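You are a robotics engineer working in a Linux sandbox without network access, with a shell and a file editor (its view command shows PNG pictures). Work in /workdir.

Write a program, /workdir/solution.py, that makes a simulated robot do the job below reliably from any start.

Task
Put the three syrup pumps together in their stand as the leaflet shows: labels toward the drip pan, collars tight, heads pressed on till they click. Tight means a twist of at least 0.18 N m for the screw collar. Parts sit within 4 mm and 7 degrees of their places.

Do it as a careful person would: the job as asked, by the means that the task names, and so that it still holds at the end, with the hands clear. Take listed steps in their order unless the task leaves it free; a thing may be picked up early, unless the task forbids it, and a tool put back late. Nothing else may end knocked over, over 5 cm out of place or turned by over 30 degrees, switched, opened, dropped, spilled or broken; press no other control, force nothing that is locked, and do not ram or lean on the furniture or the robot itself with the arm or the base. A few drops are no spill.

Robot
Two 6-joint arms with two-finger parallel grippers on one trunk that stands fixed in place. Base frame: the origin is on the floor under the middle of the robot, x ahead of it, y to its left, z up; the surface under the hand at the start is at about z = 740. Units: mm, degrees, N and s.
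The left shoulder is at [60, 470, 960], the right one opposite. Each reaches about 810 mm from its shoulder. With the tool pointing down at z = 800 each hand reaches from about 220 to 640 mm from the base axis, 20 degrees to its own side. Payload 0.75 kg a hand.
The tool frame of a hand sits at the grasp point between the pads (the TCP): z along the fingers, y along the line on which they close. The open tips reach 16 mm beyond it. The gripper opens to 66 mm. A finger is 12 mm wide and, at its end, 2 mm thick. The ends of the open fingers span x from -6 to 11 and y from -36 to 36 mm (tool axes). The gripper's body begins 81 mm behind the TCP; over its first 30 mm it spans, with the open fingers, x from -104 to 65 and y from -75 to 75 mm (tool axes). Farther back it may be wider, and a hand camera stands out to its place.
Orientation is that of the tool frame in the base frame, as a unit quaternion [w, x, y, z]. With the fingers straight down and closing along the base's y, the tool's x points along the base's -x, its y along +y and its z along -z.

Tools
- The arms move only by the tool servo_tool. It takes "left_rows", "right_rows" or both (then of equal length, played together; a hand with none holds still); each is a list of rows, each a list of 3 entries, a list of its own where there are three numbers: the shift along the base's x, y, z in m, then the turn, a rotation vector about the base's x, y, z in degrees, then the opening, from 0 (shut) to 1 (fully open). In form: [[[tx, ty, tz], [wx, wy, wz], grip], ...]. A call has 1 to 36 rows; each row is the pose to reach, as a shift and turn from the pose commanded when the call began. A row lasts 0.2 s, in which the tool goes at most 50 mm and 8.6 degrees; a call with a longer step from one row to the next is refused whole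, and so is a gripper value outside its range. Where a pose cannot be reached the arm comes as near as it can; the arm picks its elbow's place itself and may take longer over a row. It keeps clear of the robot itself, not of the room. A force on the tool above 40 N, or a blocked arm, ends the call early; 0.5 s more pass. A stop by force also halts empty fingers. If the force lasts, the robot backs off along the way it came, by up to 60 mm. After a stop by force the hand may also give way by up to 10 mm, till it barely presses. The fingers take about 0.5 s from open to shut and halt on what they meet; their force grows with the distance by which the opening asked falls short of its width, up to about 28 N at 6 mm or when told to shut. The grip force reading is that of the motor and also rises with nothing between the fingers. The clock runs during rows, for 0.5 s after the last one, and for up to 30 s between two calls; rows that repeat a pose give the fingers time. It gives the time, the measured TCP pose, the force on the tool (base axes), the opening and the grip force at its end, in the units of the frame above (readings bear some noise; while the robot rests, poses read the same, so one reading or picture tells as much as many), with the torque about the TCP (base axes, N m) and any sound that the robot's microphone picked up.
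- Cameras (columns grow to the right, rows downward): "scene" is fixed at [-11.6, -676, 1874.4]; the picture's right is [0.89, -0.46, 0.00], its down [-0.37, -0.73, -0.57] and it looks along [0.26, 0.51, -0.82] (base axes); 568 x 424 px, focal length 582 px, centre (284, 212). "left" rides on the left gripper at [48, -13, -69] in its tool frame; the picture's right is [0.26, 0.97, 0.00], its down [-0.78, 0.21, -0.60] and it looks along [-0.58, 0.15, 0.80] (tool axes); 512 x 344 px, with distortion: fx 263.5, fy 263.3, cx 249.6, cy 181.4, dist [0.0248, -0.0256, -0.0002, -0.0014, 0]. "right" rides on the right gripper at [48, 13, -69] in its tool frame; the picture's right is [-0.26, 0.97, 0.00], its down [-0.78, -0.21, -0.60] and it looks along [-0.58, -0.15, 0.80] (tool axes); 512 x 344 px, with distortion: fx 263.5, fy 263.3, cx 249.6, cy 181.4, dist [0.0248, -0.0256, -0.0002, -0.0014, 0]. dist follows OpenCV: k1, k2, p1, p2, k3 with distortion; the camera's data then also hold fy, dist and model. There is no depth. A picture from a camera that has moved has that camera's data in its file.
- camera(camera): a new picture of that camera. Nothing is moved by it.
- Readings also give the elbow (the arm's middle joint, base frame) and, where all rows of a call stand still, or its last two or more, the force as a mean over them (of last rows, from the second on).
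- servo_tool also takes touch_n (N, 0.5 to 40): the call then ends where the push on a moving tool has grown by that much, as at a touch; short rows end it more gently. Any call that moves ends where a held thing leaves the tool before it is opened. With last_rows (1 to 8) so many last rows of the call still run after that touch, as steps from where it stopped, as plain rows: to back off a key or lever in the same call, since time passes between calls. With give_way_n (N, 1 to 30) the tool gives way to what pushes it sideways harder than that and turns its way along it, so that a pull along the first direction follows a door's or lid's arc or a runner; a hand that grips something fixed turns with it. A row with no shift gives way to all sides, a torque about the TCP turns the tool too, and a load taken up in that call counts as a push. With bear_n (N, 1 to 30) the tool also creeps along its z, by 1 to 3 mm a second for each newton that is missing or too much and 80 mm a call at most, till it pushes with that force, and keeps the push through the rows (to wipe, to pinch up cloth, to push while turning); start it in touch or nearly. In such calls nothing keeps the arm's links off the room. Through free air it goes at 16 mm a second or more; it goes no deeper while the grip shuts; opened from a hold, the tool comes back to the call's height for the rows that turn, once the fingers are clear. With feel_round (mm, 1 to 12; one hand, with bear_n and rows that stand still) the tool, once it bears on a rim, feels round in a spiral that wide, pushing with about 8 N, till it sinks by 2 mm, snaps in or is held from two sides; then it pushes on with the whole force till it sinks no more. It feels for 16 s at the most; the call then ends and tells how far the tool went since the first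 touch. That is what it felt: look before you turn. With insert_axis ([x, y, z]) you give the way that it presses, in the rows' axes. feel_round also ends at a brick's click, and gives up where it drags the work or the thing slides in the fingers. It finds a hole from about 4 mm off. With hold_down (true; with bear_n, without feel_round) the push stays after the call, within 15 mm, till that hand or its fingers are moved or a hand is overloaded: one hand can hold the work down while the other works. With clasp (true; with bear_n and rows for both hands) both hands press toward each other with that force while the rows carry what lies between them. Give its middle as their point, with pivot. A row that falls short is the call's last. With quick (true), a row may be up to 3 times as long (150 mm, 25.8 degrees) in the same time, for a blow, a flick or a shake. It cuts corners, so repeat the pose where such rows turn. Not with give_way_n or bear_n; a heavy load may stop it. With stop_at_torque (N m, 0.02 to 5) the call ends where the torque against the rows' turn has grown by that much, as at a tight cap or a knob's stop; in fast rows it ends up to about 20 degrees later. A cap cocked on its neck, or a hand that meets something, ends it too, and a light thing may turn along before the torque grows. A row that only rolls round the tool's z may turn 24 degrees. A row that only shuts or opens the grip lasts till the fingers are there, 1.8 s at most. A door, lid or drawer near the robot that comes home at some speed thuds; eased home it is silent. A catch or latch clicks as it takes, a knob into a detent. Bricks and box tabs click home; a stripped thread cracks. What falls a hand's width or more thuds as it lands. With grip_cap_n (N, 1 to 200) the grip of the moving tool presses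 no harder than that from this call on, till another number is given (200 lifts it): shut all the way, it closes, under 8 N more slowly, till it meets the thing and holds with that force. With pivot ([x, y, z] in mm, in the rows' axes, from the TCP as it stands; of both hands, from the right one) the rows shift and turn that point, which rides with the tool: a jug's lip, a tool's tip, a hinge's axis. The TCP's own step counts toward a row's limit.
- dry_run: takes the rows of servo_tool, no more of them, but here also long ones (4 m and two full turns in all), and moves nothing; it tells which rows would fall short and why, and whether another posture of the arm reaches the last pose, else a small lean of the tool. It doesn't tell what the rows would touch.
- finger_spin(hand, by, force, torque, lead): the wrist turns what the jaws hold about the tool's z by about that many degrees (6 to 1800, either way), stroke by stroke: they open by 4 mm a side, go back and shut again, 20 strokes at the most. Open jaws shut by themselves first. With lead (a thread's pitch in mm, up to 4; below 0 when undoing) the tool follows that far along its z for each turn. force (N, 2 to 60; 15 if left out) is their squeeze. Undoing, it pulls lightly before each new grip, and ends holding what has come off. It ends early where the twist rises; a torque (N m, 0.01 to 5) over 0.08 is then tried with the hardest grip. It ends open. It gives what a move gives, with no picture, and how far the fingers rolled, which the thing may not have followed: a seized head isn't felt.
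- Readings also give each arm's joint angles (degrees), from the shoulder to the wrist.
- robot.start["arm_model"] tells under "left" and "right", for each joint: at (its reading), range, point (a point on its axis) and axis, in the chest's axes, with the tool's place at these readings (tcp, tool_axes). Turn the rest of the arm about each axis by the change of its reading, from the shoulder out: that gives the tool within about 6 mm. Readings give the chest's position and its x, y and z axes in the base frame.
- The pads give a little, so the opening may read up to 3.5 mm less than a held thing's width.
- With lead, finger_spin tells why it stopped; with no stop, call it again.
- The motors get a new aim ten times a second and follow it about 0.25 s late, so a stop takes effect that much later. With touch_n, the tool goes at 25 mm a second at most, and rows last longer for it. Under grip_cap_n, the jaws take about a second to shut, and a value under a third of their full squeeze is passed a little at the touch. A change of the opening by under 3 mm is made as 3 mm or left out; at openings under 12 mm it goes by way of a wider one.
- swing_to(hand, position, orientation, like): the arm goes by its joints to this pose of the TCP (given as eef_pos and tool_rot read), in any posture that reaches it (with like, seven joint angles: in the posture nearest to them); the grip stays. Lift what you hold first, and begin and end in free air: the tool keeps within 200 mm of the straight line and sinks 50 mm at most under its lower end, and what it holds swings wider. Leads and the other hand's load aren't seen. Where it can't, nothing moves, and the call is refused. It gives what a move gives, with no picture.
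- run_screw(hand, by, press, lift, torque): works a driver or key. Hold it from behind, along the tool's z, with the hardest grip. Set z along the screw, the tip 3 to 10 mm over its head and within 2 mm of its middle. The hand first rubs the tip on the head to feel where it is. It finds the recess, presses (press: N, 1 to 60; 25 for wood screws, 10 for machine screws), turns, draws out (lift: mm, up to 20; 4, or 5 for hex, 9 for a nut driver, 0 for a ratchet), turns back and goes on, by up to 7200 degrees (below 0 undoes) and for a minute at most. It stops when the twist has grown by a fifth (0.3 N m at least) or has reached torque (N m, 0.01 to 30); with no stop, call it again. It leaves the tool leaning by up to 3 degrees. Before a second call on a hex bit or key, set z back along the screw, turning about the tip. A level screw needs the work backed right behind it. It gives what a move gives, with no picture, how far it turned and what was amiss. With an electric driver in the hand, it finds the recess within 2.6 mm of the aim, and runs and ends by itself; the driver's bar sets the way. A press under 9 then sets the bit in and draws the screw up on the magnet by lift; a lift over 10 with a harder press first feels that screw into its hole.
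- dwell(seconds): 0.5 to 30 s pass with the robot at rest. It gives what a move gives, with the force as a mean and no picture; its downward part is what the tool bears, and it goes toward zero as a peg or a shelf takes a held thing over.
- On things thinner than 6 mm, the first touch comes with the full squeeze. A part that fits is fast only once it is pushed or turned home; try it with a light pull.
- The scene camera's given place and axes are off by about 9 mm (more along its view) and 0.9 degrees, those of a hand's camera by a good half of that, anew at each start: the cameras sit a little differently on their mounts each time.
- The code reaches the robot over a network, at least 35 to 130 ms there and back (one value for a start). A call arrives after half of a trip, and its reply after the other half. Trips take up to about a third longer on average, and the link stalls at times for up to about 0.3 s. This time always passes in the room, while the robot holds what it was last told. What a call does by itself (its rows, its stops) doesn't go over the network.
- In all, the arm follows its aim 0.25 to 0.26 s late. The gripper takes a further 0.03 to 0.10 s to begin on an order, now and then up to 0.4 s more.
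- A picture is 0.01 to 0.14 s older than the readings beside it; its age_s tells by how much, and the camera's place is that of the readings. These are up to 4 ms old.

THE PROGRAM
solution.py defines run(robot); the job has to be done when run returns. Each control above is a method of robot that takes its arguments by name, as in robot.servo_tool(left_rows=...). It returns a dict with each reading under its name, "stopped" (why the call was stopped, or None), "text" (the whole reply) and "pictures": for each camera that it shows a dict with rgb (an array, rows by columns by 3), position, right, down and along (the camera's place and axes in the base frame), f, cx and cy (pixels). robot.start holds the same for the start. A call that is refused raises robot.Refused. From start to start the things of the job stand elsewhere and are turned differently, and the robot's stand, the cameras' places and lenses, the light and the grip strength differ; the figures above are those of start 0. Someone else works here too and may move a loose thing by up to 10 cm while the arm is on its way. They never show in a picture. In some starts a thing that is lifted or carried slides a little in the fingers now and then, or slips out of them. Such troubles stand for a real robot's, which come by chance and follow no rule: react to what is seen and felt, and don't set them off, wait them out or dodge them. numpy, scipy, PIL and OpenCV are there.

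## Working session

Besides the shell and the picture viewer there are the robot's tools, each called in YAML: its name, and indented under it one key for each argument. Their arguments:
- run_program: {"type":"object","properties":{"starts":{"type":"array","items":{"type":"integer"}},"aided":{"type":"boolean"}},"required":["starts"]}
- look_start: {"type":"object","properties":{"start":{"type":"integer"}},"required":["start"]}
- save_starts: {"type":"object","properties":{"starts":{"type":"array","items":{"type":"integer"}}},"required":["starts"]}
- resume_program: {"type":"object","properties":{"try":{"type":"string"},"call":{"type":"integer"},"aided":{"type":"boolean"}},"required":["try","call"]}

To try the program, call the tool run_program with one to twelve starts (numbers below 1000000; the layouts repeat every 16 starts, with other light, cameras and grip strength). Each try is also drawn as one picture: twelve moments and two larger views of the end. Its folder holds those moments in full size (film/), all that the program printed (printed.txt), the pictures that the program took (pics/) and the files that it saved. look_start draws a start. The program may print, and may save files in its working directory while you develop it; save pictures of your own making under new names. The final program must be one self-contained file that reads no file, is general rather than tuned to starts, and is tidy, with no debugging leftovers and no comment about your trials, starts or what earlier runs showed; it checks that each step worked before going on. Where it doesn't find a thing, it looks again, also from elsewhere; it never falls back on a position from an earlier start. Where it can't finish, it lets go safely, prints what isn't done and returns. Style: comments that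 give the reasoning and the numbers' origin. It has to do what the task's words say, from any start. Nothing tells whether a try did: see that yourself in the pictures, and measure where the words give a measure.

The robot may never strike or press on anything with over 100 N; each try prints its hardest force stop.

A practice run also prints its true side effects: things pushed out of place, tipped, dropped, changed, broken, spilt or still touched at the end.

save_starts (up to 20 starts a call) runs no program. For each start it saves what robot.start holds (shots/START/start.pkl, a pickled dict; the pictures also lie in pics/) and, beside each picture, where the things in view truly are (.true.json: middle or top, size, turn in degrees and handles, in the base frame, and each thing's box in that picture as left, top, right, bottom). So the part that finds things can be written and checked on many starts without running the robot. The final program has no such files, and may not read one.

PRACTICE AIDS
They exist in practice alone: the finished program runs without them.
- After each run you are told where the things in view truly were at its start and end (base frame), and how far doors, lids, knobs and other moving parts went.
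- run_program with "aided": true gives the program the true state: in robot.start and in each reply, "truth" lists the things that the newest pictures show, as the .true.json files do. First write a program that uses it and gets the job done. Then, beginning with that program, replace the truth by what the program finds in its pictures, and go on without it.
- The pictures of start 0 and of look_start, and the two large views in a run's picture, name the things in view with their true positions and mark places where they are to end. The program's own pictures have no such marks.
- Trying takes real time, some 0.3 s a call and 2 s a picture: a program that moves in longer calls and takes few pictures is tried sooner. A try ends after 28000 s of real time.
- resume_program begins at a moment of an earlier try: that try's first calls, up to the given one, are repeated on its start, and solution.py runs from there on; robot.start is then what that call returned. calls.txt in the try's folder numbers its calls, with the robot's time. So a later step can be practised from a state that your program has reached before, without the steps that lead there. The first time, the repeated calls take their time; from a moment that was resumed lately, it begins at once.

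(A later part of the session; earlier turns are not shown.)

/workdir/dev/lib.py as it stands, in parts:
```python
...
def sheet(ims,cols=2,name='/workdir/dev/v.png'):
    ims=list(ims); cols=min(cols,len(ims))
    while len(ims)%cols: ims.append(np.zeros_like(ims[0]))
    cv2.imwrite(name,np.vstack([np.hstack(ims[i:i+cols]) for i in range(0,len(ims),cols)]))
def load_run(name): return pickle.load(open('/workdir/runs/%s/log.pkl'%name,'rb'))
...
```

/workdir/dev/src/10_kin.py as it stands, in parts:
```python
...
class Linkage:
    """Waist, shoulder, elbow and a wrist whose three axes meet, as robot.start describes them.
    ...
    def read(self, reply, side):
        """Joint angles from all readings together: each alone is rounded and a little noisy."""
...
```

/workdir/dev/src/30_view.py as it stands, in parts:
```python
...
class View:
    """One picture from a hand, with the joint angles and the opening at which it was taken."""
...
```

run_program:
  starts: [0,1,2,3,4,5,6,7]
  aided: true

```text
start 0: the program ran to its end; ended at 117 s after 45 calls; force stops 0; side effects: none; picture: runs/024_start0/film.png
truly, at the start (base frame, mm): pump stand middle [418.0, 73.0, 767.0], turned 177.0 degrees; honey bottle middle [303.0, 328.0, 795.0], turned 117.0 degrees; pump middle [520.0, -146.0, 812.0], turned -90.0 degrees; mustard bottle middle [324.0, 237.0, 795.0], turned -4.0 degrees; pump middle [520.0, -196.0, 812.0], turned -90.0 degrees; molasses bottle middle [347.0, 461.0, 795.0], turned -112.0 degrees; pump middle [520.0, -246.0, 812.0], turned -90.0 degrees; drip pan middle [427.0, 339.0, 760.0], turned -90.0 degrees; drip grate middle [561.0, 383.0, 764.0], turned -132.0 degrees; screw collar middle [449.0, -142.0, 759.0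], turned -172.0 degrees; pump head middle [361.0, -35.0, 761.0], turned -84.0 degrees; screw collar middle [509.0, -312.0, 759.0], turned -90.0 degrees; pump head middle [524.0, -58.0, 761.0], turned 49.0 degrees; screw collar middle [393.0, -231.0, 759.0], turned 144.0 degrees; pump head middle [298.0, -360.0, 752.0], turned 2.0 degrees; maple work board middle [429.0, 69.0, 745.0], turned -90.0 degrees
truly, at the end (base frame, mm): pump stand middle [418.0, 73.0, 767.0], turned 177.0 degrees; honey bottle middle [303.0, 328.0, 795.0], turned 117.0 degrees; mustard bottle middle [324.0, 237.0, 795.0], turned -4.0 degrees; molasses bottle middle [347.0, 461.0, 795.0], turned -112.0 degrees; pump middle [520.0, -246.0, 812.0], turned -90.0 degrees; drip pan middle [427.0, 339.0, 760.0], turned -90.0 degrees; drip grate middle [561.0, 383.0, 764.0], turned -132.0 degrees; screw collar middle [449.0, -142.0, 759.0], turned -172.0 degrees; pump head middle [361.0, -35.0, 761.0], turned -84.0 degrees; screw collar middle [509.0, -312.0, 759.0], turned -90.0 degrees; pump head middle [524.0, -58.0, 761.0], turned 49.0 degrees; pump head middle [298.0, -360.0, 752.0], turned 2.0 degrees; pump drainer middle [520.0, -196.0, 792.0], turned -90.0 degrees; napkin middle [636.0, -498.0, 759.0], its own corners [[619.0, -576.0, 741.0], [557.0, -478.0, 741.0], [727.0, -401.0, 741.0], [760.0, -579.0, 741.0]], 32% lying open; maple work board middle [429.0, 69.0, 745.0], turned -90.0 degrees
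calls 45 cpu 1

start 1: the program ran to its end; ended at 119 s after 45 calls; force stops 0; side effects: none; picture: runs/024_start1/film.png
truly, at the start (base frame, mm): pump stand middle [462.0, 74.0, 767.0], turned -179.0 degrees; honey bottle middle [300.0, 285.0, 795.0], turned -124.0 degrees; pump middle [520.0, -195.0, 812.0], turned -90.0 degrees; mustard bottle middle [340.0, 205.0, 795.0], turned -90.0 degrees; pump middle [520.0, -245.0, 812.0], turned -90.0 degrees; molasses bottle middle [319.0, 372.0, 795.0], turned 57.0 degrees; pump middle [520.0, -295.0, 812.0], turned -90.0 degrees; drip pan middle [418.0, 318.0, 760.0], turned -100.0 degrees; drip grate middle [515.0, 290.0, 764.0], turned -90.0 degrees; screw collar middle [425.0, -170.0, 759.0], turned -90.0 degrees; pump head middle [507.0, -87.0, 761.0], turned -131.0 degrees; screw collar middle [425.0, -245.0, 759.0], turned -90.0 degrees; pump head middle [414.0, -77.0, 761.0], turned 124.0 degrees; screw collar middle [418.0, -340.0, 759.0], turned -12.0 degrees; pump head middle [505.0, -383.0, 752.0], turned -119.0 degrees; maple work board middle [430.0, 20.0, 745.0], turned -90.0 degrees
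truly, at the end (base frame, mm): pump stand middle [462.0, 74.0, 767.0], turned -179.0 degrees; honey bottle middle [300.0, 285.0, 795.0], turned -124.0 degrees; pump middle [520.0, -195.0, 812.0], turned -90.0 degrees; mustard bottle middle [340.0, 205.0, 795.0], turned -90.0 degrees; pump middle [520.0, -245.0, 812.0], turned -90.0 degrees; molasses bottle middle [319.0, 372.0, 795.0], turned 57.0 degrees; pump middle [520.0, -295.0, 812.0], turned -90.0 degrees; drip pan middle [418.0, 318.0, 760.0], turned -100.0 degrees; drip grate middle [515.0, 290.0, 764.0], turned -90.0 degrees; screw collar middle [425.0, -170.0, 759.0], turned -90.0 degrees; pump head middle [507.0, -87.0, 761.0], turned -131.0 degrees; screw collar middle [425.0, -245.0, 759.0], turned -90.0 degrees; pump head middle [414.0, -77.0, 761.0], turned 124.0 degrees; screw collar middle [418.0, -340.0, 759.0], turned -12.0 degrees; pump head middle [505.0, -383.0, 752.0], turned -119.0 degrees; pump drainer middle [520.0, -245.0, 792.0], turned -90.0 degrees
calls 45 cpu 1

start 2: the program ran to its end; ended at 121 s after 46 calls; force stops 0; side effects: none; picture: runs/024_start2/film.png
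truly, at the start (base frame, mm): pump stand middle [452.0, 103.0, 767.0], turned 16.0 degrees; honey bottle middle [369.0, 394.0, 795.0], turned 28.0 degrees; pump middle [570.0, -95.0, 812.0], turned -90.0 degrees; mustard bottle middle [339.0, 311.0, 795.0], turned -2.0 degrees; pump middle [570.0, -145.0, 812.0], turned -90.0 degrees; molasses bottle middle [344.0, 507.0, 795.0], turned -35.0 degrees; pump middle [570.0, -195.0, 812.0], turned -90.0 degrees; drip pan middle [480.0, 390.0, 760.0], turned -90.0 degrees; drip grate middle [615.0, 448.0, 764.0], turned 60.0 degrees; screw collar middle [496.0, -150.0, 759.0], turned -160.0 degrees; pump head middle [605.0, -28.0, 761.0], turned -86.0 degrees; screw collar middle [433.0, -142.0, 759.0], turned -55.0 degrees; pump head middle [355.0, -133.0, 761.0], turned 92.0 degrees; screw collar middle [426.0, -207.0, 759.0], turned -33.0 degrees; pump head middle [418.0, -286.0, 752.0], turned 118.0 degrees; maple work board middle [480.0, 120.0, 745.0], turned -90.0 degrees
truly, at the end (base frame, mm): pump stand middle [452.0, 103.0, 767.0], turned 16.0 degrees; honey bottle middle [369.0, 394.0, 795.0], turned 28.0 degrees; pump middle [570.0, -95.0, 812.0], turned -90.0 degrees; mustard bottle middle [339.0, 311.0, 795.0], turned -2.0 degrees; pump middle [570.0, -145.0, 812.0], turned -90.0 degrees; molasses bottle middle [344.0, 507.0, 795.0], turned -35.0 degrees; pump middle [570.0, -195.0, 812.0], turned -90.0 degrees; drip pan middle [480.0, 390.0, 760.0], turned -90.0 degrees; drip grate middle [615.0, 448.0, 764.0], turned 60.0 degrees; screw collar middle [496.0, -150.0, 759.0], turned -160.0 degrees; pump head middle [605.0, -28.0, 761.0], turned -86.0 degrees; screw collar middle [433.0, -142.0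, 759.0], turned -55.0 degrees; pump head middle [355.0, -133.0, 761.0], turned 92.0 degrees; screw collar middle [426.0, -207.0, 759.0], turned -33.0 degrees; pump head middle [418.0, -286.0, 752.0], turned 118.0 degrees; pump drainer middle [570.0, -145.0, 792.0], turned -90.0 degrees
calls 46 cpu 1

start 3: the program ran to its end; ended at 116 s after 45 calls; force stops 0; side effects: none; picture: runs/024_start3/film.png
truly, at the start (base frame, mm): pump stand middle [455.0, 26.0, 767.0], turned 174.0 degrees; honey bottle middle [540.0, 169.0, 795.0], turned -159.0 degrees; pump middle [513.0, -202.0, 812.0], turned -90.0 degrees; mustard bottle middle [351.0, 182.0, 795.0], turned 77.0 degrees; pump middle [513.0, -252.0, 812.0], turned -90.0 degrees; molasses bottle middle [354.0, 270.0, 795.0], turned 164.0 degrees; pump middle [512.0, -302.0, 812.0], turned -90.0 degrees; drip pan middle [425.0, 284.0, 760.0], turned -90.0 degrees; drip grate middle [560.0, 340.0, 764.0], turned 24.0 degrees; screw collar middle [445.0, -211.0, 759.0], turned 178.0 degrees; pump head middle [499.0, -95.0, 761.0], turned -71.0 degrees; screw collar middle [399.0, -270.0, 759.0], turned -123.0 degrees; pump head middle [415.0, -138.0, 761.0], turned -23.0 degrees; screw collar middle [370.0, -364.0, 759.0], turned -41.0 degrees; pump head middle [304.0, -383.0, 764.0], turned -172.0 degrees; pump drainer middle [513.0, -252.0, 792.0], turned -90.0 degrees
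truly, at the end (base frame, mm): pump stand middle [455.0, 26.0, 767.0], turned 174.0 degrees; honey bottle middle [540.0, 169.0, 795.0], turned -159.0 degrees; pump middle [513.0, -202.0, 812.0], turned -90.0 degrees; mustard bottle middle [351.0, 182.0, 795.0], turned 77.0 degrees; pump middle [513.0, -252.0, 812.0], turned -90.0 degrees; molasses bottle middle [354.0, 270.0, 795.0], turned 164.0 degrees; pump middle [512.0, -302.0, 812.0], turned -90.0 degrees; drip pan middle [425.0, 284.0, 760.0], turned -90.0 degrees; drip grate middle [560.0, 340.0, 764.0], turned 24.0 degrees; screw collar middle [445.0, -211.0, 759.0], turned 178.0 degrees; pump head middle [499.0, -95.0, 761.0], turned -71.0 degrees; screw collar middle [399.0, -270.0, 759.0], turned -123.0 degrees; pump head middle [415.0, -138.0, 761.0], turned -23.0 degrees; screw collar middle [370.0, -364.0, 759.0], turned -41.0 degrees; pump head middle [304.0, -383.0, 764.0], turned -172.0 degrees; pump drainer middle [513.0, -252.0, 792.0], turned -90.0 degrees
calls 45 cpu 1

start 4: the program ran to its end; ended at 116 s after 45 calls; force stops 0; side effects: none; picture: runs/024_start4/film.png
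truly, at the start (base frame, mm): pump stand middle [486.0, 82.0, 767.0], turned -73.0 degrees; honey bottle middle [421.0, 330.0, 795.0], turned -124.0 degrees; pump middle [611.0, -146.0, 812.0], turned -90.0 degrees; mustard bottle middle [434.0, 256.0, 795.0], turned -90.0 degrees; pump middle [611.0, -196.0, 812.0], turned -90.0 degrees; molasses bottle middle [382.0, 423.0, 795.0], turned 162.0 degrees; pump middle [611.0, -246.0, 812.0], turned -90.0 degrees; drip pan middle [525.0, 340.0, 760.0], turned -90.0 degrees; drip grate middle [642.0, 295.0, 764.0], turned 80.0 degrees; screw collar middle [494.0, -130.0, 759.0], turned -47.0 degrees; pump head middle [404.0, -112.0, 761.0], turned 50.0 degrees; screw collar middle [524.0, -256.0, 759.0], turned -178.0 degrees; pump head middle [421.0, -194.0, 761.0], turned -90.0 degrees; screw collar middle [494.0, -313.0, 759.0], turned 33.0 degrees; pump head middle [489.0, -373.0, 751.0], turned -78.0 degrees; maple work board middle [523.0, 70.0, 745.0], turned -90.0 degrees
truly, at the end (base frame, mm): pump stand middle [486.0, 82.0, 767.0], turned -73.0 degrees; honey bottle middle [421.0, 330.0, 795.0], turned -124.0 degrees; pump middle [611.0, -146.0, 812.0], turned -90.0 degrees; mustard bottle middle [434.0, 256.0, 795.0], turned -90.0 degrees; molasses bottle middle [382.0, 423.0, 795.0], turned 162.0 degrees; pump middle [611.0, -246.0, 812.0], turned -90.0 degrees; drip pan middle [525.0, 340.0, 760.0], turned -90.0 degrees; drip grate middle [642.0, 295.0, 764.0], turned 80.0 degrees; screw collar middle [494.0, -130.0, 759.0], turned -47.0 degrees; pump head middle [404.0, -112.0, 761.0], turned 50.0 degrees; screw collar middle [524.0, -256.0, 759.0], turned -178.0 degrees; pump head middle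 [421.0, -194.0, 761.0], turned -90.0 degrees; screw collar middle [494.0, -313.0, 759.0], turned 33.0 degrees; pump head middle [489.0, -373.0, 751.0], turned -78.0 degrees; pump drainer middle [611.0, -196.0, 792.0], turned -90.0 degrees; napkin middle [736.0, -498.0, 759.0], its own corners [[719.0, -576.0, 741.0], [657.0, -478.0, 741.0], [827.0, -401.0, 741.0], [860.0, -579.0, 741.0]], 32% lying open
calls 45 cpu 1

start 5: the program ran to its end; ended at 115 s after 45 calls; force stops 0; side effects: none; picture: runs/024_start5/film.png
truly, at the start (base frame, mm): pump stand middle [512.0, 21.0, 767.0], turned -44.0 degrees; honey bottle middle [357.0, 282.0, 795.0], turned -94.0 degrees; pump middle [570.0, -195.0, 812.0], turned -90.0 degrees; mustard bottle middle [390.0, 205.0, 795.0], turned -90.0 degrees; pump middle [570.0, -245.0, 812.0], turned -90.0 degrees; molasses bottle middle [358.0, 365.0, 795.0], turned 107.0 degrees; pump middle [570.0, -295.0, 812.0], turned -90.0 degrees; drip pan middle [510.0, 265.0, 760.0], turned 86.0 degrees; drip grate middle [605.0, 326.0, 764.0], turned -74.0 degrees; screw collar middle [475.0, -170.0, 759.0], turned -90.0 degrees; pump head middle [391.0, -148.0, 761.0], turned 102.0 degrees; screw collar middle [494.0, -270.0, 759.0], turned 2.0 degrees; pump head middle [403.0, -240.0, 761.0], turned 126.0 degrees; screw collar middle [519.0, -364.0, 759.0], turned 78.0 degrees; pump head middle [328.0, -345.0, 761.0], turned -66.0 degrees; maple work board middle [480.0, 20.0, 745.0], turned -90.0 degrees
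truly, at the end (base frame, mm): pump stand middle [512.0, 21.0, 767.0], turned -44.0 degrees; honey bottle middle [357.0, 282.0, 795.0], turned -94.0 degrees; pump middle [570.0, -195.0, 812.0], turned -90.0 degrees; mustard bottle middle [390.0, 205.0, 795.0], turned -90.0 degrees; pump middle [570.0, -245.0, 812.0], turned -90.0 degrees; molasses bottle middle [358.0, 365.0, 795.0], turned 107.0 degrees; pump middle [570.0, -295.0, 812.0], turned -90.0 degrees; drip pan middle [510.0, 265.0, 760.0], turned 86.0 degrees; drip grate middle [605.0, 326.0, 764.0], turned -74.0 degrees; screw collar middle [475.0, -170.0, 759.0], turned -90.0 degrees; pump head middle [391.0, -148.0, 761.0], turned 102.0 degrees; screw collar middle [494.0, -270.0, 759.0], turned 2.0 degrees; pump head middle [403.0, -240.0, 761.0], turned 126.0 degrees; screw collar middle [519.0, -364.0, 759.0], turned 78.0 degrees; pump head middle [328.0, -345.0, 761.0], turned -66.0 degrees; pump drainer middle [570.0, -245.0, 792.0], turned -90.0 degrees
calls 45 cpu 1

start 6: the program ran to its end; ended at 105 s after 41 calls; force stops 0; side effects: none; picture: runs/024_start6/film.png
truly, at the start (base frame, mm): pump stand middle [380.0, 70.0, 767.0], turned -90.0 degrees; honey bottle middle [340.0, 452.0, 795.0], turned -11.0 degrees; pump middle [520.0, -145.0, 812.0], turned -90.0 degrees; mustard bottle middle [302.0, 335.0, 795.0], turned -13.0 degrees; pump middle [520.0, -195.0, 812.0], turned -90.0 degrees; molasses bottle middle [575.0, 383.0, 795.0], turned 83.0 degrees; pump middle [520.0, -245.0, 812.0], turned -90.0 degrees; drip pan middle [423.0, 397.0, 760.0], turned 98.0 degrees; drip grate middle [515.0, 340.0, 764.0], turned -90.0 degrees; screw collar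 middle [436.0, -161.0, 759.0], turned -109.0 degrees; pump head middle [501.0, -47.0, 761.0], turned 144.0 degrees; screw collar middle [415.0, -241.0, 759.0], turned 93.0 degrees; pump head middle [350.0, -110.0, 761.0], turned 99.0 degrees; screw collar middle [436.0, -301.0, 759.0], turned -72.0 degrees; pump head middle [301.0, -280.0, 761.0], turned 111.0 degrees; pump drainer middle [520.0, -195.0, 792.0], turned -90.0 degrees
truly, at the end (base frame, mm): pump stand middle [380.0, 70.0, 767.0], turned -90.0 degrees; honey bottle middle [340.0, 452.0, 795.0], turned -11.0 degrees; pump middle [520.0, -145.0, 812.0], turned -90.0 degrees; mustard bottle middle [302.0, 335.0, 795.0], turned -13.0 degrees; pump middle [520.0, -195.0, 812.0], turned -90.0 degrees; molasses bottle middle [575.0, 383.0, 795.0], turned 83.0 degrees; pump middle [520.0, -245.0, 812.0], turned -90.0 degrees; drip pan middle [423.0, 397.0, 760.0], turned 98.0 degrees; drip grate middle [515.0, 340.0, 764.0], turned -90.0 degrees; screw collar middle [436.0, -161.0, 759.0], turned -109.0 degrees; pump head middle [501.0, -47.0, 761.0], turned 144.0 degrees; screw collar middle [415.0, -241.0, 759.0], turned 93.0 degrees; pump head middle [350.0, -110.0, 761.0], turned 99.0 degrees; screw collar middle [436.0, -301.0, 759.0], turned -72.0 degrees; pump head middle [301.0, -280.0, 761.0], turned 111.0 degrees; pump drainer middle [520.0, -195.0, 792.0], turned -90.0 degrees
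none 540 60
none 540 60
calls 41 cpu 1

start 7: the program ran to its end; ended at 115 s after 45 calls; force stops 0; side effects: none; picture: runs/024_start7/film.png
truly, at the start (base frame, mm): pump stand middle [433.0, -8.0, 767.0], turned 135.0 degrees; honey bottle middle [297.0, 410.0, 795.0], turned -89.0 degrees; pump middle [528.0, -196.0, 812.0], turned -89.0 degrees; mustard bottle middle [338.0, 277.0, 795.0], turned -150.0 degrees; pump middle [529.0, -246.0, 812.0], turned -89.0 degrees; molasses bottle middle [366.0, 365.0, 795.0], turned 101.0 degrees; pump middle [529.0, -296.0, 812.0], turned -89.0 degrees; drip pan middle [433.0, 288.0, 760.0], turned -89.0 degrees; drip grate middle [560.0, 297.0, 764.0], turned -96.0 degrees; screw collar middle [413.0, -185.0, 759.0], turned -155.0 degrees; pump head middle [338.0, -173.0, 761.0], turned -89.0 degrees; screw collar middle [379.0, -272.0, 759.0], turned -90.0 degrees; pump head middle [328.0, -226.0, 761.0], turned 93.0 degrees; screw collar middle [434.0, -350.0, 759.0], turned -134.0 degrees; pump head middle [508.0, -381.0, 761.0], turned -58.0 degrees; pump drainer middle [529.0, -246.0, 792.0], turned -89.0 degrees
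truly, at the end (base frame, mm): pump stand middle [433.0, -8.0, 767.0], turned 135.0 degrees; honey bottle middle [297.0, 410.0, 795.0], turned -89.0 degrees; pump middle [528.0, -196.0, 812.0], turned -89.0 degrees; mustard bottle middle [338.0, 277.0, 795.0], turned -150.0 degrees; pump middle [529.0, -246.0, 812.0], turned -89.0 degrees; molasses bottle middle [366.0, 365.0, 795.0], turned 101.0 degrees; pump middle [529.0, -296.0, 812.0], turned -89.0 degrees; drip pan middle [433.0, 288.0, 760.0], turned -89.0 degrees; drip grate middle [560.0, 297.0, 764.0], turned -96.0 degrees; screw collar middle [413.0, -185.0, 759.0], turned -155.0 degrees; pump head middle [338.0, -173.0, 761.0], turned -89.0 degrees; screw collar middle [379.0, -272.0, 759.0], turned -90.0 degrees; pump head middle [328.0, -226.0, 761.0], turned 93.0 degrees; screw collar middle [434.0, -350.0, 759.0], turned -134.0 degrees; pump head middle [508.0, -381.0, 761.0], turned -58.0 degrees; pump drainer middle [529.0, -246.0, 792.0], turned -89.0 degrees
calls 45 cpu 1
```

run_program:
  starts: [8,9,10,11,13,14,15]
  aided: true

```text
start 8: the program ran to its end; ended at 117 s after 45 calls; force stops 0; side effects: none; picture: runs/025_start8/film.png
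truly, at the start (base frame, mm): pump stand middle [413.0, 15.0, 767.0], turned -20.0 degrees; honey bottle middle [360.0, 319.0, 795.0], turned 92.0 degrees; pump middle [520.0, -195.0, 812.0], turned -90.0 degrees; mustard bottle middle [359.0, 208.0, 795.0], turned -18.0 degrees; pump middle [520.0, -245.0, 812.0], turned -90.0 degrees; molasses bottle middle [283.0, 222.0, 795.0], turned -101.0 degrees; pump middle [520.0, -295.0, 812.0], turned -90.0 degrees; drip pan middle [430.0, 290.0, 760.0], turned -90.0 degrees; drip grate middle [557.0, 341.0, 764.0], turned -27.0 degrees; screw collar middle [422.0, -186.0, 759.0], turned 127.0 degrees; pump head middle [308.0, -145.0, 761.0], turned 175.0 degrees; screw collar middle [425.0, -245.0, 759.0], turned -90.0 degrees; pump head middle [362.0, -183.0, 761.0], turned -2.0 degrees; screw collar middle [440.0, -341.0, 759.0], turned 43.0 degrees; pump head middle [369.0, -391.0, 752.0], turned 155.0 degrees; maple work board middle [430.0, 20.0, 745.0], turned -90.0 degrees
truly, at the end (base frame, mm): pump stand middle [413.0, 15.0, 767.0], turned -20.0 degrees; honey bottle middle [360.0, 319.0, 795.0], turned 92.0 degrees; mustard bottle middle [359.0, 208.0, 795.0], turned -18.0 degrees; pump middle [520.0, -245.0, 812.0], turned -90.0 degrees; molasses bottle middle [283.0, 222.0, 795.0], turned -101.0 degrees; pump middle [520.0, -295.0, 812.0], turned -90.0 degrees; drip pan middle [430.0, 290.0, 760.0], turned -90.0 degrees; drip grate middle [557.0, 341.0, 764.0], turned -27.0 degrees; screw collar middle [422.0, -186.0, 759.0], turned 127.0 degrees; pump head middle [308.0, -145.0, 761.0], turned 175.0 degrees; screw collar middle [425.0, -245.0, 759.0], turned -90.0 degrees; pump head middle [362.0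, -183.0, 761.0], turned -2.0 degrees; screw collar middle [440.0, -341.0, 759.0], turned 43.0 degrees; pump head middle [369.0, -391.0, 752.0], turned 155.0 degrees; pump drainer middle [520.0, -245.0, 792.0], turned -90.0 degrees; napkin middle [636.0, -548.0, 759.0], its own corners [[619.0, -626.0, 741.0], [557.0, -528.0, 741.0], [727.0, -451.0, 741.0], [760.0, -629.0, 741.0]], 32% lying open
calls 45 cpu 1

start 9: the program ran to its end; ended at 116 s after 45 calls; force stops 0; side effects: none; picture: runs/025_start9/film.png
truly, at the start (base frame, mm): pump stand middle [518.0, -31.0, 767.0], turned -166.0 degrees; honey bottle middle [390.0, 290.0, 795.0], turned -90.0 degrees; pump middle [570.0, -195.0, 812.0], turned -90.0 degrees; mustard bottle middle [358.0, 212.0, 795.0], turned -24.0 degrees; pump middle [570.0, -245.0, 812.0], turned -90.0 degrees; molasses bottle middle [337.0, 369.0, 795.0], turned -67.0 degrees; pump middle [570.0, -295.0, 812.0], turned -90.0 degrees; drip pan middle [480.0, 290.0, 760.0], turned -90.0 degrees; drip grate middle [596.0, 266.0, 764.0], turned 104.0 degrees; screw collar middle [457.0, -310.0, 759.0], turned 155.0 degrees; pump head middle [379.0, -187.0, 761.0], turned -113.0 degrees; screw collar middle [447.0, -190.0, 759.0], turned -93.0 degrees; pump head middle [324.0, -15.0, 761.0], turned -114.0 degrees; screw collar middle [420.0, -248.0, 759.0], turned -77.0 degrees; pump head middle [383.0, -389.0, 761.0], turned 24.0 degrees; pump drainer middle [570.0, -245.0, 792.0], turned -90.0 degrees
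truly, at the end (base frame, mm): pump stand middle [518.0, -31.0, 767.0], turned -166.0 degrees; honey bottle middle [390.0, 290.0, 795.0], turned -90.0 degrees; pump middle [570.0, -195.0, 812.0], turned -90.0 degrees; mustard bottle middle [358.0, 212.0, 795.0], turned -24.0 degrees; pump middle [570.0, -245.0, 812.0], turned -90.0 degrees; molasses bottle middle [337.0, 369.0, 795.0], turned -67.0 degrees; pump middle [570.0, -295.0, 812.0], turned -90.0 degrees; drip pan middle [480.0, 290.0, 760.0], turned -90.0 degrees; drip grate middle [596.0, 266.0, 764.0], turned 104.0 degrees; screw collar middle [457.0, -310.0, 759.0], turned 155.0 degrees; pump head middle [379.0, -187.0, 761.0], turned -113.0 degrees; screw collar middle [447.0, -190.0, 759.0], turned -93.0 degrees; pump head middle [324.0, -15.0, 761.0], turned -114.0 degrees; screw collar middle [420.0, -248.0, 759.0], turned -77.0 degrees; pump drainer middle [570.0, -245.0, 792.0], turned -90.0 degrees; napkin middle [686.0, -548.0, 759.0], its own corners [[669.0, -626.0, 741.0], [607.0, -528.0, 741.0], [777.0, -451.0, 741.0], [810.0, -629.0, 741.0]], 32% lying open
calls 45 cpu 1

start 10: the program ran to its end; ended at 119 s after 45 calls; force stops 0; side effects: none; picture: runs/025_start10/film.png
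truly, at the start (base frame, mm): pump stand middle [513.0, 74.0, 767.0], turned -161.0 degrees; honey bottle middle [390.0, 340.0, 795.0], turned -90.0 degrees; pump middle [570.0, -145.0, 812.0], turned -90.0 degrees; mustard bottle middle [390.0, 255.0, 795.0], turned -90.0 degrees; pump middle [570.0, -195.0, 812.0], turned -90.0 degrees; molasses bottle middle [383.0, 438.0, 795.0], turned -47.0 degrees; pump middle [570.0, -245.0, 812.0], turned -90.0 degrees; drip pan middle [500.0, 433.0, 760.0], turned -79.0 degrees; drip grate middle [612.0, 335.0, 764.0], turned -84.0 degrees; screw collar middle [475.0, -120.0, 759.0], turned -90.0 degrees; pump head middle [352.0, -122.0, 761.0], turned 17.0 degrees; screw collar middle [469.0, -183.0, 759.0], turned -156.0 degrees; pump head middle [380.0, -195.0, 761.0], turned -90.0 degrees; screw collar middle [446.0, -263.0, 759.0], turned 147.0 degrees; pump head middle [498.0, -343.0, 761.0], turned 6.0 degrees; maple work board middle [480.0, 70.0, 745.0], turned -90.0 degrees
truly, at the end (base frame, mm): pump stand middle [513.0, 74.0, 767.0], turned -161.0 degrees; honey bottle middle [390.0, 340.0, 795.0], turned -90.0 degrees; pump middle [570.0, -145.0, 812.0], turned -90.0 degrees; mustard bottle middle [390.0, 255.0, 795.0], turned -90.0 degrees; pump middle [570.0, -195.0, 812.0], turned -90.0 degrees; molasses bottle middle [383.0, 438.0, 795.0], turned -47.0 degrees; pump middle [570.0, -245.0, 812.0], turned -90.0 degrees; drip pan middle [500.0, 433.0, 760.0], turned -79.0 degrees; drip grate middle [612.0, 335.0, 764.0], turned -84.0 degrees; screw collar middle [475.0, -120.0, 759.0], turned -90.0 degrees; pump head middle [352.0, -122.0, 761.0], turned 17.0 degrees; screw collar middle [469.0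, -183.0, 759.0], turned -156.0 degrees; pump head middle [380.0, -195.0, 761.0], turned -90.0 degrees; screw collar middle [446.0, -263.0, 759.0], turned 147.0 degrees; pump head middle [498.0, -343.0, 761.0], turned 6.0 degrees; pump drainer middle [570.0, -195.0, 792.0], turned -90.0 degrees
calls 45 cpu 1

start 11: the program ran to its end; ended at 115 s after 46 calls; force stops 0; side effects: none; picture: runs/025_start11/film.png
truly, at the start (base frame, mm): pump stand middle [495.0, 58.0, 767.0], turned -75.0 degrees; honey bottle middle [439.0, 335.0, 795.0], turned -91.0 degrees; pump middle [611.0, -153.0, 812.0], turned -91.0 degrees; mustard bottle middle [424.0, 242.0, 795.0], turned -163.0 degrees; pump middle [610.0, -203.0, 812.0], turned -91.0 degrees; molasses bottle middle [381.0, 430.0, 795.0], turned -46.0 degrees; pump middle [609.0, -253.0, 812.0], turned -91.0 degrees; drip pan middle [529.0, 334.0, 760.0], turned -91.0 degrees; drip grate middle [623.0, 304.0, 764.0], turned -73.0 degrees; screw collar middle [516.0, -126.0, 759.0], turned -91.0 degrees; pump head middle [426.0, -140.0, 761.0], turned 117.0 degrees; screw collar middle [515.0, -201.0, 759.0], turned -91.0 degrees; pump head middle [420.0, -200.0, 761.0], turned -91.0 degrees; screw collar middle [538.0, -300.0, 759.0], turned -123.0 degrees; pump head middle [366.0, -306.0, 761.0], turned -84.0 degrees; pump drainer middle [610.0, -203.0, 792.0], turned -91.0 degrees
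truly, at the end (base frame, mm): pump stand middle [495.0, 58.0, 767.0], turned -75.0 degrees; honey bottle middle [439.0, 335.0, 795.0], turned -91.0 degrees; pump middle [611.0, -153.0, 812.0], turned -91.0 degrees; mustard bottle middle [424.0, 242.0, 795.0], turned -163.0 degrees; pump middle [610.0, -203.0, 812.0], turned -91.0 degrees; molasses bottle middle [381.0, 430.0, 795.0], turned -46.0 degrees; pump middle [609.0, -253.0, 812.0], turned -91.0 degrees; drip pan middle [529.0, 334.0, 760.0], turned -91.0 degrees; drip grate middle [623.0, 304.0, 764.0], turned -73.0 degrees; screw collar middle [516.0, -126.0, 759.0], turned -91.0 degrees; pump head middle [426.0, -140.0, 761.0], turned 117.0 degrees; screw collar middle [515.0, -201.0, 759.0], turned -91.0 degrees; pump head middle [420.0, -200.0, 761.0], turned -91.0 degrees; screw collar middle [538.0, -300.0, 759.0], turned -123.0 degrees; pump head middle [366.0, -306.0, 761.0], turned -84.0 degrees; pump drainer middle [610.0, -203.0, 792.0], turned -91.0 degrees
calls 46 cpu 1

start 13: the program ran to its end; ended at 121 s after 46 calls; force stops 0; side effects: none; picture: runs/025_start13/film.png
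truly, at the start (base frame, mm): pump stand middle [475.0, 235.0, 767.0], turned 177.0 degrees; honey bottle middle [470.0, 532.0, 795.0], turned 111.0 degrees; pump middle [570.0, -45.0, 812.0], turned -90.0 degrees; mustard bottle middle [354.0, 366.0, 795.0], turned 1.0 degrees; pump middle [570.0, -95.0, 812.0], turned -90.0 degrees; molasses bottle middle [379.0, 563.0, 795.0], turned -113.0 degrees; pump middle [570.0, -145.0, 812.0], turned -90.0 degrees; drip pan middle [516.0, 357.0, 760.0], turned 5.0 degrees; drip grate middle [618.0, 483.0, 764.0], turned -173.0 degrees; screw collar middle [475.0, -20.0, 759.0], turned -90.0 degrees; pump head middle [364.0, -17.0, 761.0], turned 175.0 degrees; screw collar middle [481.0, -108.0, 759.0], turned 119.0 degrees; pump head middle [586.0, 72.0, 761.0], turned -179.0 degrees; screw collar middle [475.0, -170.0, 759.0], turned -90.0 degrees; pump head middle [527.0, -260.0, 751.0], turned -62.0 degrees; pump drainer middle [570.0, -95.0, 792.0], turned -90.0 degrees
truly, at the end (base frame, mm): pump stand middle [475.0, 235.0, 767.0], turned 177.0 degrees; honey bottle middle [470.0, 532.0, 795.0], turned 111.0 degrees; pump middle [570.0, -45.0, 812.0], turned -90.0 degrees; mustard bottle middle [354.0, 366.0, 795.0], turned 1.0 degrees; pump middle [570.0, -95.0, 812.0], turned -90.0 degrees; molasses bottle middle [379.0, 563.0, 795.0], turned -113.0 degrees; pump middle [570.0, -145.0, 812.0], turned -90.0 degrees; drip pan middle [516.0, 357.0, 760.0], turned 5.0 degrees; drip grate middle [618.0, 483.0, 764.0], turned -173.0 degrees; screw collar middle [475.0, -20.0, 759.0], turned -90.0 degrees; pump head middle [364.0, -17.0, 761.0], turned 175.0 degrees; screw collar middle [481.0, -108.0, 759.0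], turned 119.0 degrees; pump head middle [586.0, 72.0, 761.0], turned -179.0 degrees; screw collar middle [475.0, -170.0, 759.0], turned -90.0 degrees; pump head middle [527.0, -260.0, 751.0], turned -62.0 degrees; pump drainer middle [570.0, -95.0, 792.0], turned -90.0 degrees
calls 46 cpu 1

start 14: the program ran to its end; ended at 119 s after 45 calls; force stops 0; side effects: none; picture: runs/025_start14/film.png
truly, at the start (base frame, mm): pump stand middle [454.0, 100.0, 767.0], turned 169.0 degrees; honey bottle middle [400.0, 305.0, 795.0], turned -91.0 degrees; pump middle [569.0, -184.0, 812.0], turned -91.0 degrees; mustard bottle middle [344.0, 232.0, 795.0], turned 179.0 degrees; pump middle [568.0, -234.0, 812.0], turned -91.0 degrees; molasses bottle middle [355.0, 387.0, 795.0], turned -56.0 degrees; pump middle [566.0, -284.0, 812.0], turned -91.0 degrees; drip pan middle [490.0, 303.0, 760.0], turned -91.0 degrees; drip grate middle [598.0, 317.0, 764.0], turned -98.0 degrees; screw collar middle [456.0, -176.0, 759.0], turned -137.0 degrees; pump head middle [395.0, -115.0, 761.0], turned 90.0 degrees; screw collar middle [446.0, -238.0, 759.0], turned -26.0 degrees; pump head middle [378.0, -230.0, 761.0], turned -91.0 degrees; screw collar middle [471.0, -307.0, 759.0], turned -91.0 degrees; pump head middle [295.0, -303.0, 749.0], turned -90.0 degrees; maple work board middle [484.0, 33.0, 745.0], turned -91.0 degrees
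truly, at the end (base frame, mm): pump stand middle [454.0, 100.0, 767.0], turned 169.0 degrees; honey bottle middle [400.0, 305.0, 795.0], turned -91.0 degrees; mustard bottle middle [344.0, 232.0, 795.0], turned 179.0 degrees; pump middle [568.0, -234.0, 812.0], turned -91.0 degrees; molasses bottle middle [355.0, 387.0, 795.0], turned -56.0 degrees; pump middle [566.0, -284.0, 812.0], turned -91.0 degrees; drip pan middle [490.0, 303.0, 760.0], turned -91.0 degrees; drip grate middle [598.0, 317.0, 764.0], turned -98.0 degrees; screw collar middle [456.0, -176.0, 759.0], turned -137.0 degrees; pump head middle [395.0, -115.0, 761.0], turned 90.0 degrees; screw collar middle [446.0, -238.0, 759.0], turned -26.0 degrees; pump head middle [378.0, -230.0, 761.0], turned -91.0 degrees; screw collar middle [471.0, -307.0, 759.0], turned -91.0 degrees; pump head middle [295.0, -303.0, 749.0], turned -90.0 degrees; pump drainer middle [568.0, -234.0, 792.0], turned -91.0 degrees; napkin middle [686.0, -548.0, 759.0], its own corners [[669.0, -626.0, 741.0], [607.0, -528.0, 741.0], [777.0, -451.0, 741.0], [810.0, -629.0, 741.0]], 32% lying open
calls 45 cpu 1

start 15: the program ran to its end; ended at 116 s after 45 calls; force stops 0; side effects: none; picture: runs/025_start15/film.png
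truly, at the start (base frame, mm): pump stand middle [384.0, 34.0, 767.0], turned 6.0 degrees; honey bottle middle [309.0, 351.0, 795.0], turned -77.0 degrees; pump middle [507.0, -136.0, 812.0], turned -90.0 degrees; mustard bottle middle [326.0, 225.0, 795.0], turned -28.0 degrees; pump middle [508.0, -186.0, 812.0], turned -90.0 degrees; molasses bottle middle [520.0, 446.0, 795.0], turned 86.0 degrees; pump middle [508.0, -236.0, 812.0], turned -90.0 degrees; drip pan middle [416.0, 349.0, 760.0], turned -90.0 degrees; drip grate middle [519.0, 243.0, 764.0], turned 105.0 degrees; screw collar middle [394.0, -123.0, 759.0], turned -131.0 degrees; pump head middle [317.0, -123.0, 761.0], turned 96.0 degrees; screw collar middle [428.0, -219.0, 759.0], turned -36.0 degrees; pump head middle [318.0, -186.0, 761.0], turned -90.0 degrees; screw collar middle [415.0, -298.0, 759.0], turned 145.0 degrees; pump head middle [622.0, -277.0, 751.0], turned 14.0 degrees; maple work board middle [417.0, 79.0, 745.0], turned -90.0 degrees
truly, at the end (base frame, mm): pump stand middle [384.0, 34.0, 767.0], turned 6.0 degrees; honey bottle middle [309.0, 351.0, 795.0], turned -77.0 degrees; pump middle [507.0, -136.0, 812.0], turned -90.0 degrees; mustard bottle middle [326.0, 225.0, 795.0], turned -28.0 degrees; pump middle [508.0, -186.0, 812.0], turned -90.0 degrees; molasses bottle middle [520.0, 446.0, 795.0], turned 86.0 degrees; pump middle [508.0, -236.0, 812.0], turned -90.0 degrees; drip pan middle [416.0, 349.0, 760.0], turned -90.0 degrees; drip grate middle [519.0, 243.0, 764.0], turned 105.0 degrees; screw collar middle [394.0, -123.0, 759.0], turned -131.0 degrees; pump head middle [317.0, -123.0, 761.0], turned 96.0 degrees; screw collar middle [428.0, -219.0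, 759.0], turned -36.0 degrees; pump head middle [318.0, -186.0, 761.0], turned -90.0 degrees; screw collar middle [415.0, -298.0, 759.0], turned 145.0 degrees; pump head middle [622.0, -277.0, 751.0], turned 14.0 degrees; pump drainer middle [508.0, -186.0, 792.0], turned -90.0 degrees
calls 45 cpu 1
```

```bash
cd /workdir/dev; cat > v1.py <<'EOF'
exec(open('/workdir/dev/lib.py').read())
for s in range(16):
    st=pickle.load(open('/workdir/shots/%d/start.pkl'%s,'rb')); L=Linkage(st,'right'); print(s,L.shoulder,Linkage(st,'left').shoulder,L.lengths,st['chest axes'][0],st['right_eef_pos'],st['left_eef_pos'])
print(L.range)
EOF
python v1.py
```

```text
0 [  60.1 -470.   960.1] [ 60.1 470.  960.1] [305.8  300.08 199.74] [1.0, 0.0, 0.0] [320.3, -149.8, 1040.2] [331.9, 121.9, 1046.5]
1 [  60. -470.  960.] [ 60. 470. 960.] [305.85 300.   199.74] [1.0, 0.0, 0.0] [309.3, -170.9, 1072.0] [328.5, 130.9, 1002.0]
2 [  59.8 -469.9  960. ] [ 59.8 470.1 960. ] [305.87 300.06 199.75] [1.0, 0.0, 0.0] [327.8, -131.2, 1040.0] [363.7, 206.7, 1022.0]
3 [  59.9 -470.1  959.9] [ 59.9 469.9 959.9] [305.84 299.98 199.74] [1.0, 0.0, 0.0] [406.9, -278.2, 1012.8] [340.7, 95.0, 1036.4]
4 [  59.9 -470.   959.9] [ 59.9 470.  959.9] [305.84 300.05 199.78] [1.0, 0.0, 0.0] [313.1, -729.4, 1021.3] [338.0, 103.0, 1010.3]
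5 [  60.  -470.1  960. ] [ 60.  469.9 960. ] [305.87 300.02 199.73] [1.0, 0.0, 0.0] [296.6, -193.4, 1093.7] [334.5, 114.1, 1033.0]
6 [  60.1 -469.8  960.1] [ 60.1 470.2 960.1] [305.86 300.06 199.75] [1.0, 0.0004, 0.0] [387.5, -153.1, 961.6] [275.4, 88.6, 1062.8]
7 [  59.9 -470.   960.1] [ 59.9 470.  960.1] [305.86 299.99 199.74] [1.0, 0.0, 0.0] [400.9, -284.4, 1046.5] [340.9, 95.2, 1003.3]
8 [  59.8 -470.   960. ] [ 59.8 470.  960. ] [305.82 299.97 199.74] [1.0, 0.0, 0.0] [302.0, -185.1, 1088.8] [279.6, 74.7, 1055.2]
9 [  59.9 -470.2  959.9] [ 59.9 469.8 959.9] [305.82 299.95 199.74] [1.0, 0.0, 0.0] [400.1, -266.2, 1015.1] [275.4, 90.4, 1061.6]
10 [  60.  -470.   960.3] [ 60.  470.  960.3] [305.86 299.96 199.75] [1.0, 0.0, 0.0] [318.0, -154.6, 1043.1] [336.6, 108.5, 1048.8]
11 [  60.  -470.1  959.9] [ 60.  469.9 959.9] [305.84 299.99 199.75] [1.0, 0.0, 0.0] [439.7, -284.9, 1008.0] [332.4, 118.9, 986.5]
12 [  59.9 -470.1  959.9] [ 59.9 469.9 959.9] [305.9  299.97 199.83] [1.0, 0.0, 0.0] [323.4, -142.0, 1027.5] [312.7, 165.2, 1035.1]
13 [  60.  -470.   960.1] [ 60.  470.  960.1] [305.85 299.98 199.75] [1.0, 0.0, 0.0] [340.0, -90.4, 985.8] [357.4, 217.2, 1031.8]
14 [  60. -470.  960.] [ 60. 470. 960.] [305.85 299.93 199.74] [1.0, 0.0, 0.0] [323.3, -142.3, 1008.0] [340.0, 96.5, 1029.8]
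15 [  60.1 -470.   959.9] [ 60.1 470.  959.9] [305.84 300.   199.73] [1.0, 0.0, 0.0] [312.3, -165.5, 1039.4] [341.9, 87.1, 998.1]
[[-175.  175.]
 [-104.   70.]
 [   2.  178.]
 [-175.  175.]
 [-105.  126.]
 [-175.  175.]]
```

```bash
cd /workdir/dev; cat >> lib.py <<'EOF'
SURVEY={s:('024_start%d' if s<8 else '025_start%d')%s for s in range(16) if s!=12}
def all_truth(log):
    th={}
    for l in [log['start'].get('truth',[])]+[v['truth'] for v in log['views']]:
        for t in l: th[t['name'],tuple(t.get('centre',()))]=t
    return list(th.values())
def raw_view(v):
    K=v['K']; return View(dict(rgb=cv2.imdecode(v['png'],1),f=K[0,0],fy=K[1,1],cx=K[0,2],cy=K[1,2]),v['side'],v['q'],v['width'])
EOF
cat > v1.py <<'EOF'
exec(open('/workdir/dev/lib.py').read())
for s in (0,3,14,15,4):
    log=load_run(SURVEY[s]); print(s,[t for t in all_truth(log) if 'head' in t['name'] and (t['tilt']>1 or t['centre'][2]<760)])
log=load_run(SURVEY[14]); print({t['name'] for t in all_truth(log)})
sheet([cv2.resize(cv2.imdecode(v['png'],1)[::-1,::-1,::-1],None,fx=.72,fy=.72,interpolation=cv2.INTER_AREA) for v in log['views']],4)
EOF
python v1.py
```

```text
0 [{'name': 'pump head', 'centre': [298.0, -360.0, 752.0], 'size': [25.0, 65.0, 22.0], 'yaw': 2.0, 'tilt': 20, 'foot_top_z': [730.0, 773.0]}]
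3 [{'name': 'pump head', 'centre': [304.0, -383.0, 764.0], 'size': [25.0, 65.0, 22.0], 'yaw': -172.0, 'tilt': 26, 'foot_top_z': [739.0, 789.0]}]
14 [{'name': 'pump head', 'centre': [295.0, -303.0, 749.0], 'size': [25.0, 65.0, 22.0], 'yaw': -90.0, 'tilt': 90, 'foot_top_z': [730.0, 767.0]}]
15 [{'name': 'pump head', 'centre': [622.0, -277.0, 751.0], 'size': [25.0, 65.0, 22.0], 'yaw': 14.0, 'tilt': 0, 'foot_top_z': [740.0, 762.0]}]
4 [{'name': 'pump head', 'centre': [489.0, -373.0, 751.0], 'size': [25.0, 65.0, 22.0], 'yaw': -78.0, 'tilt': 0, 'foot_top_z': [740.0, 762.0]}]
{'honey bottle', 'pump', 'maple work board', 'mustard bottle', 'drip grate', 'screw collar', 'pump stand', 'drip pan', 'pump head', 'pump drainer', 'molasses bottle'}
```

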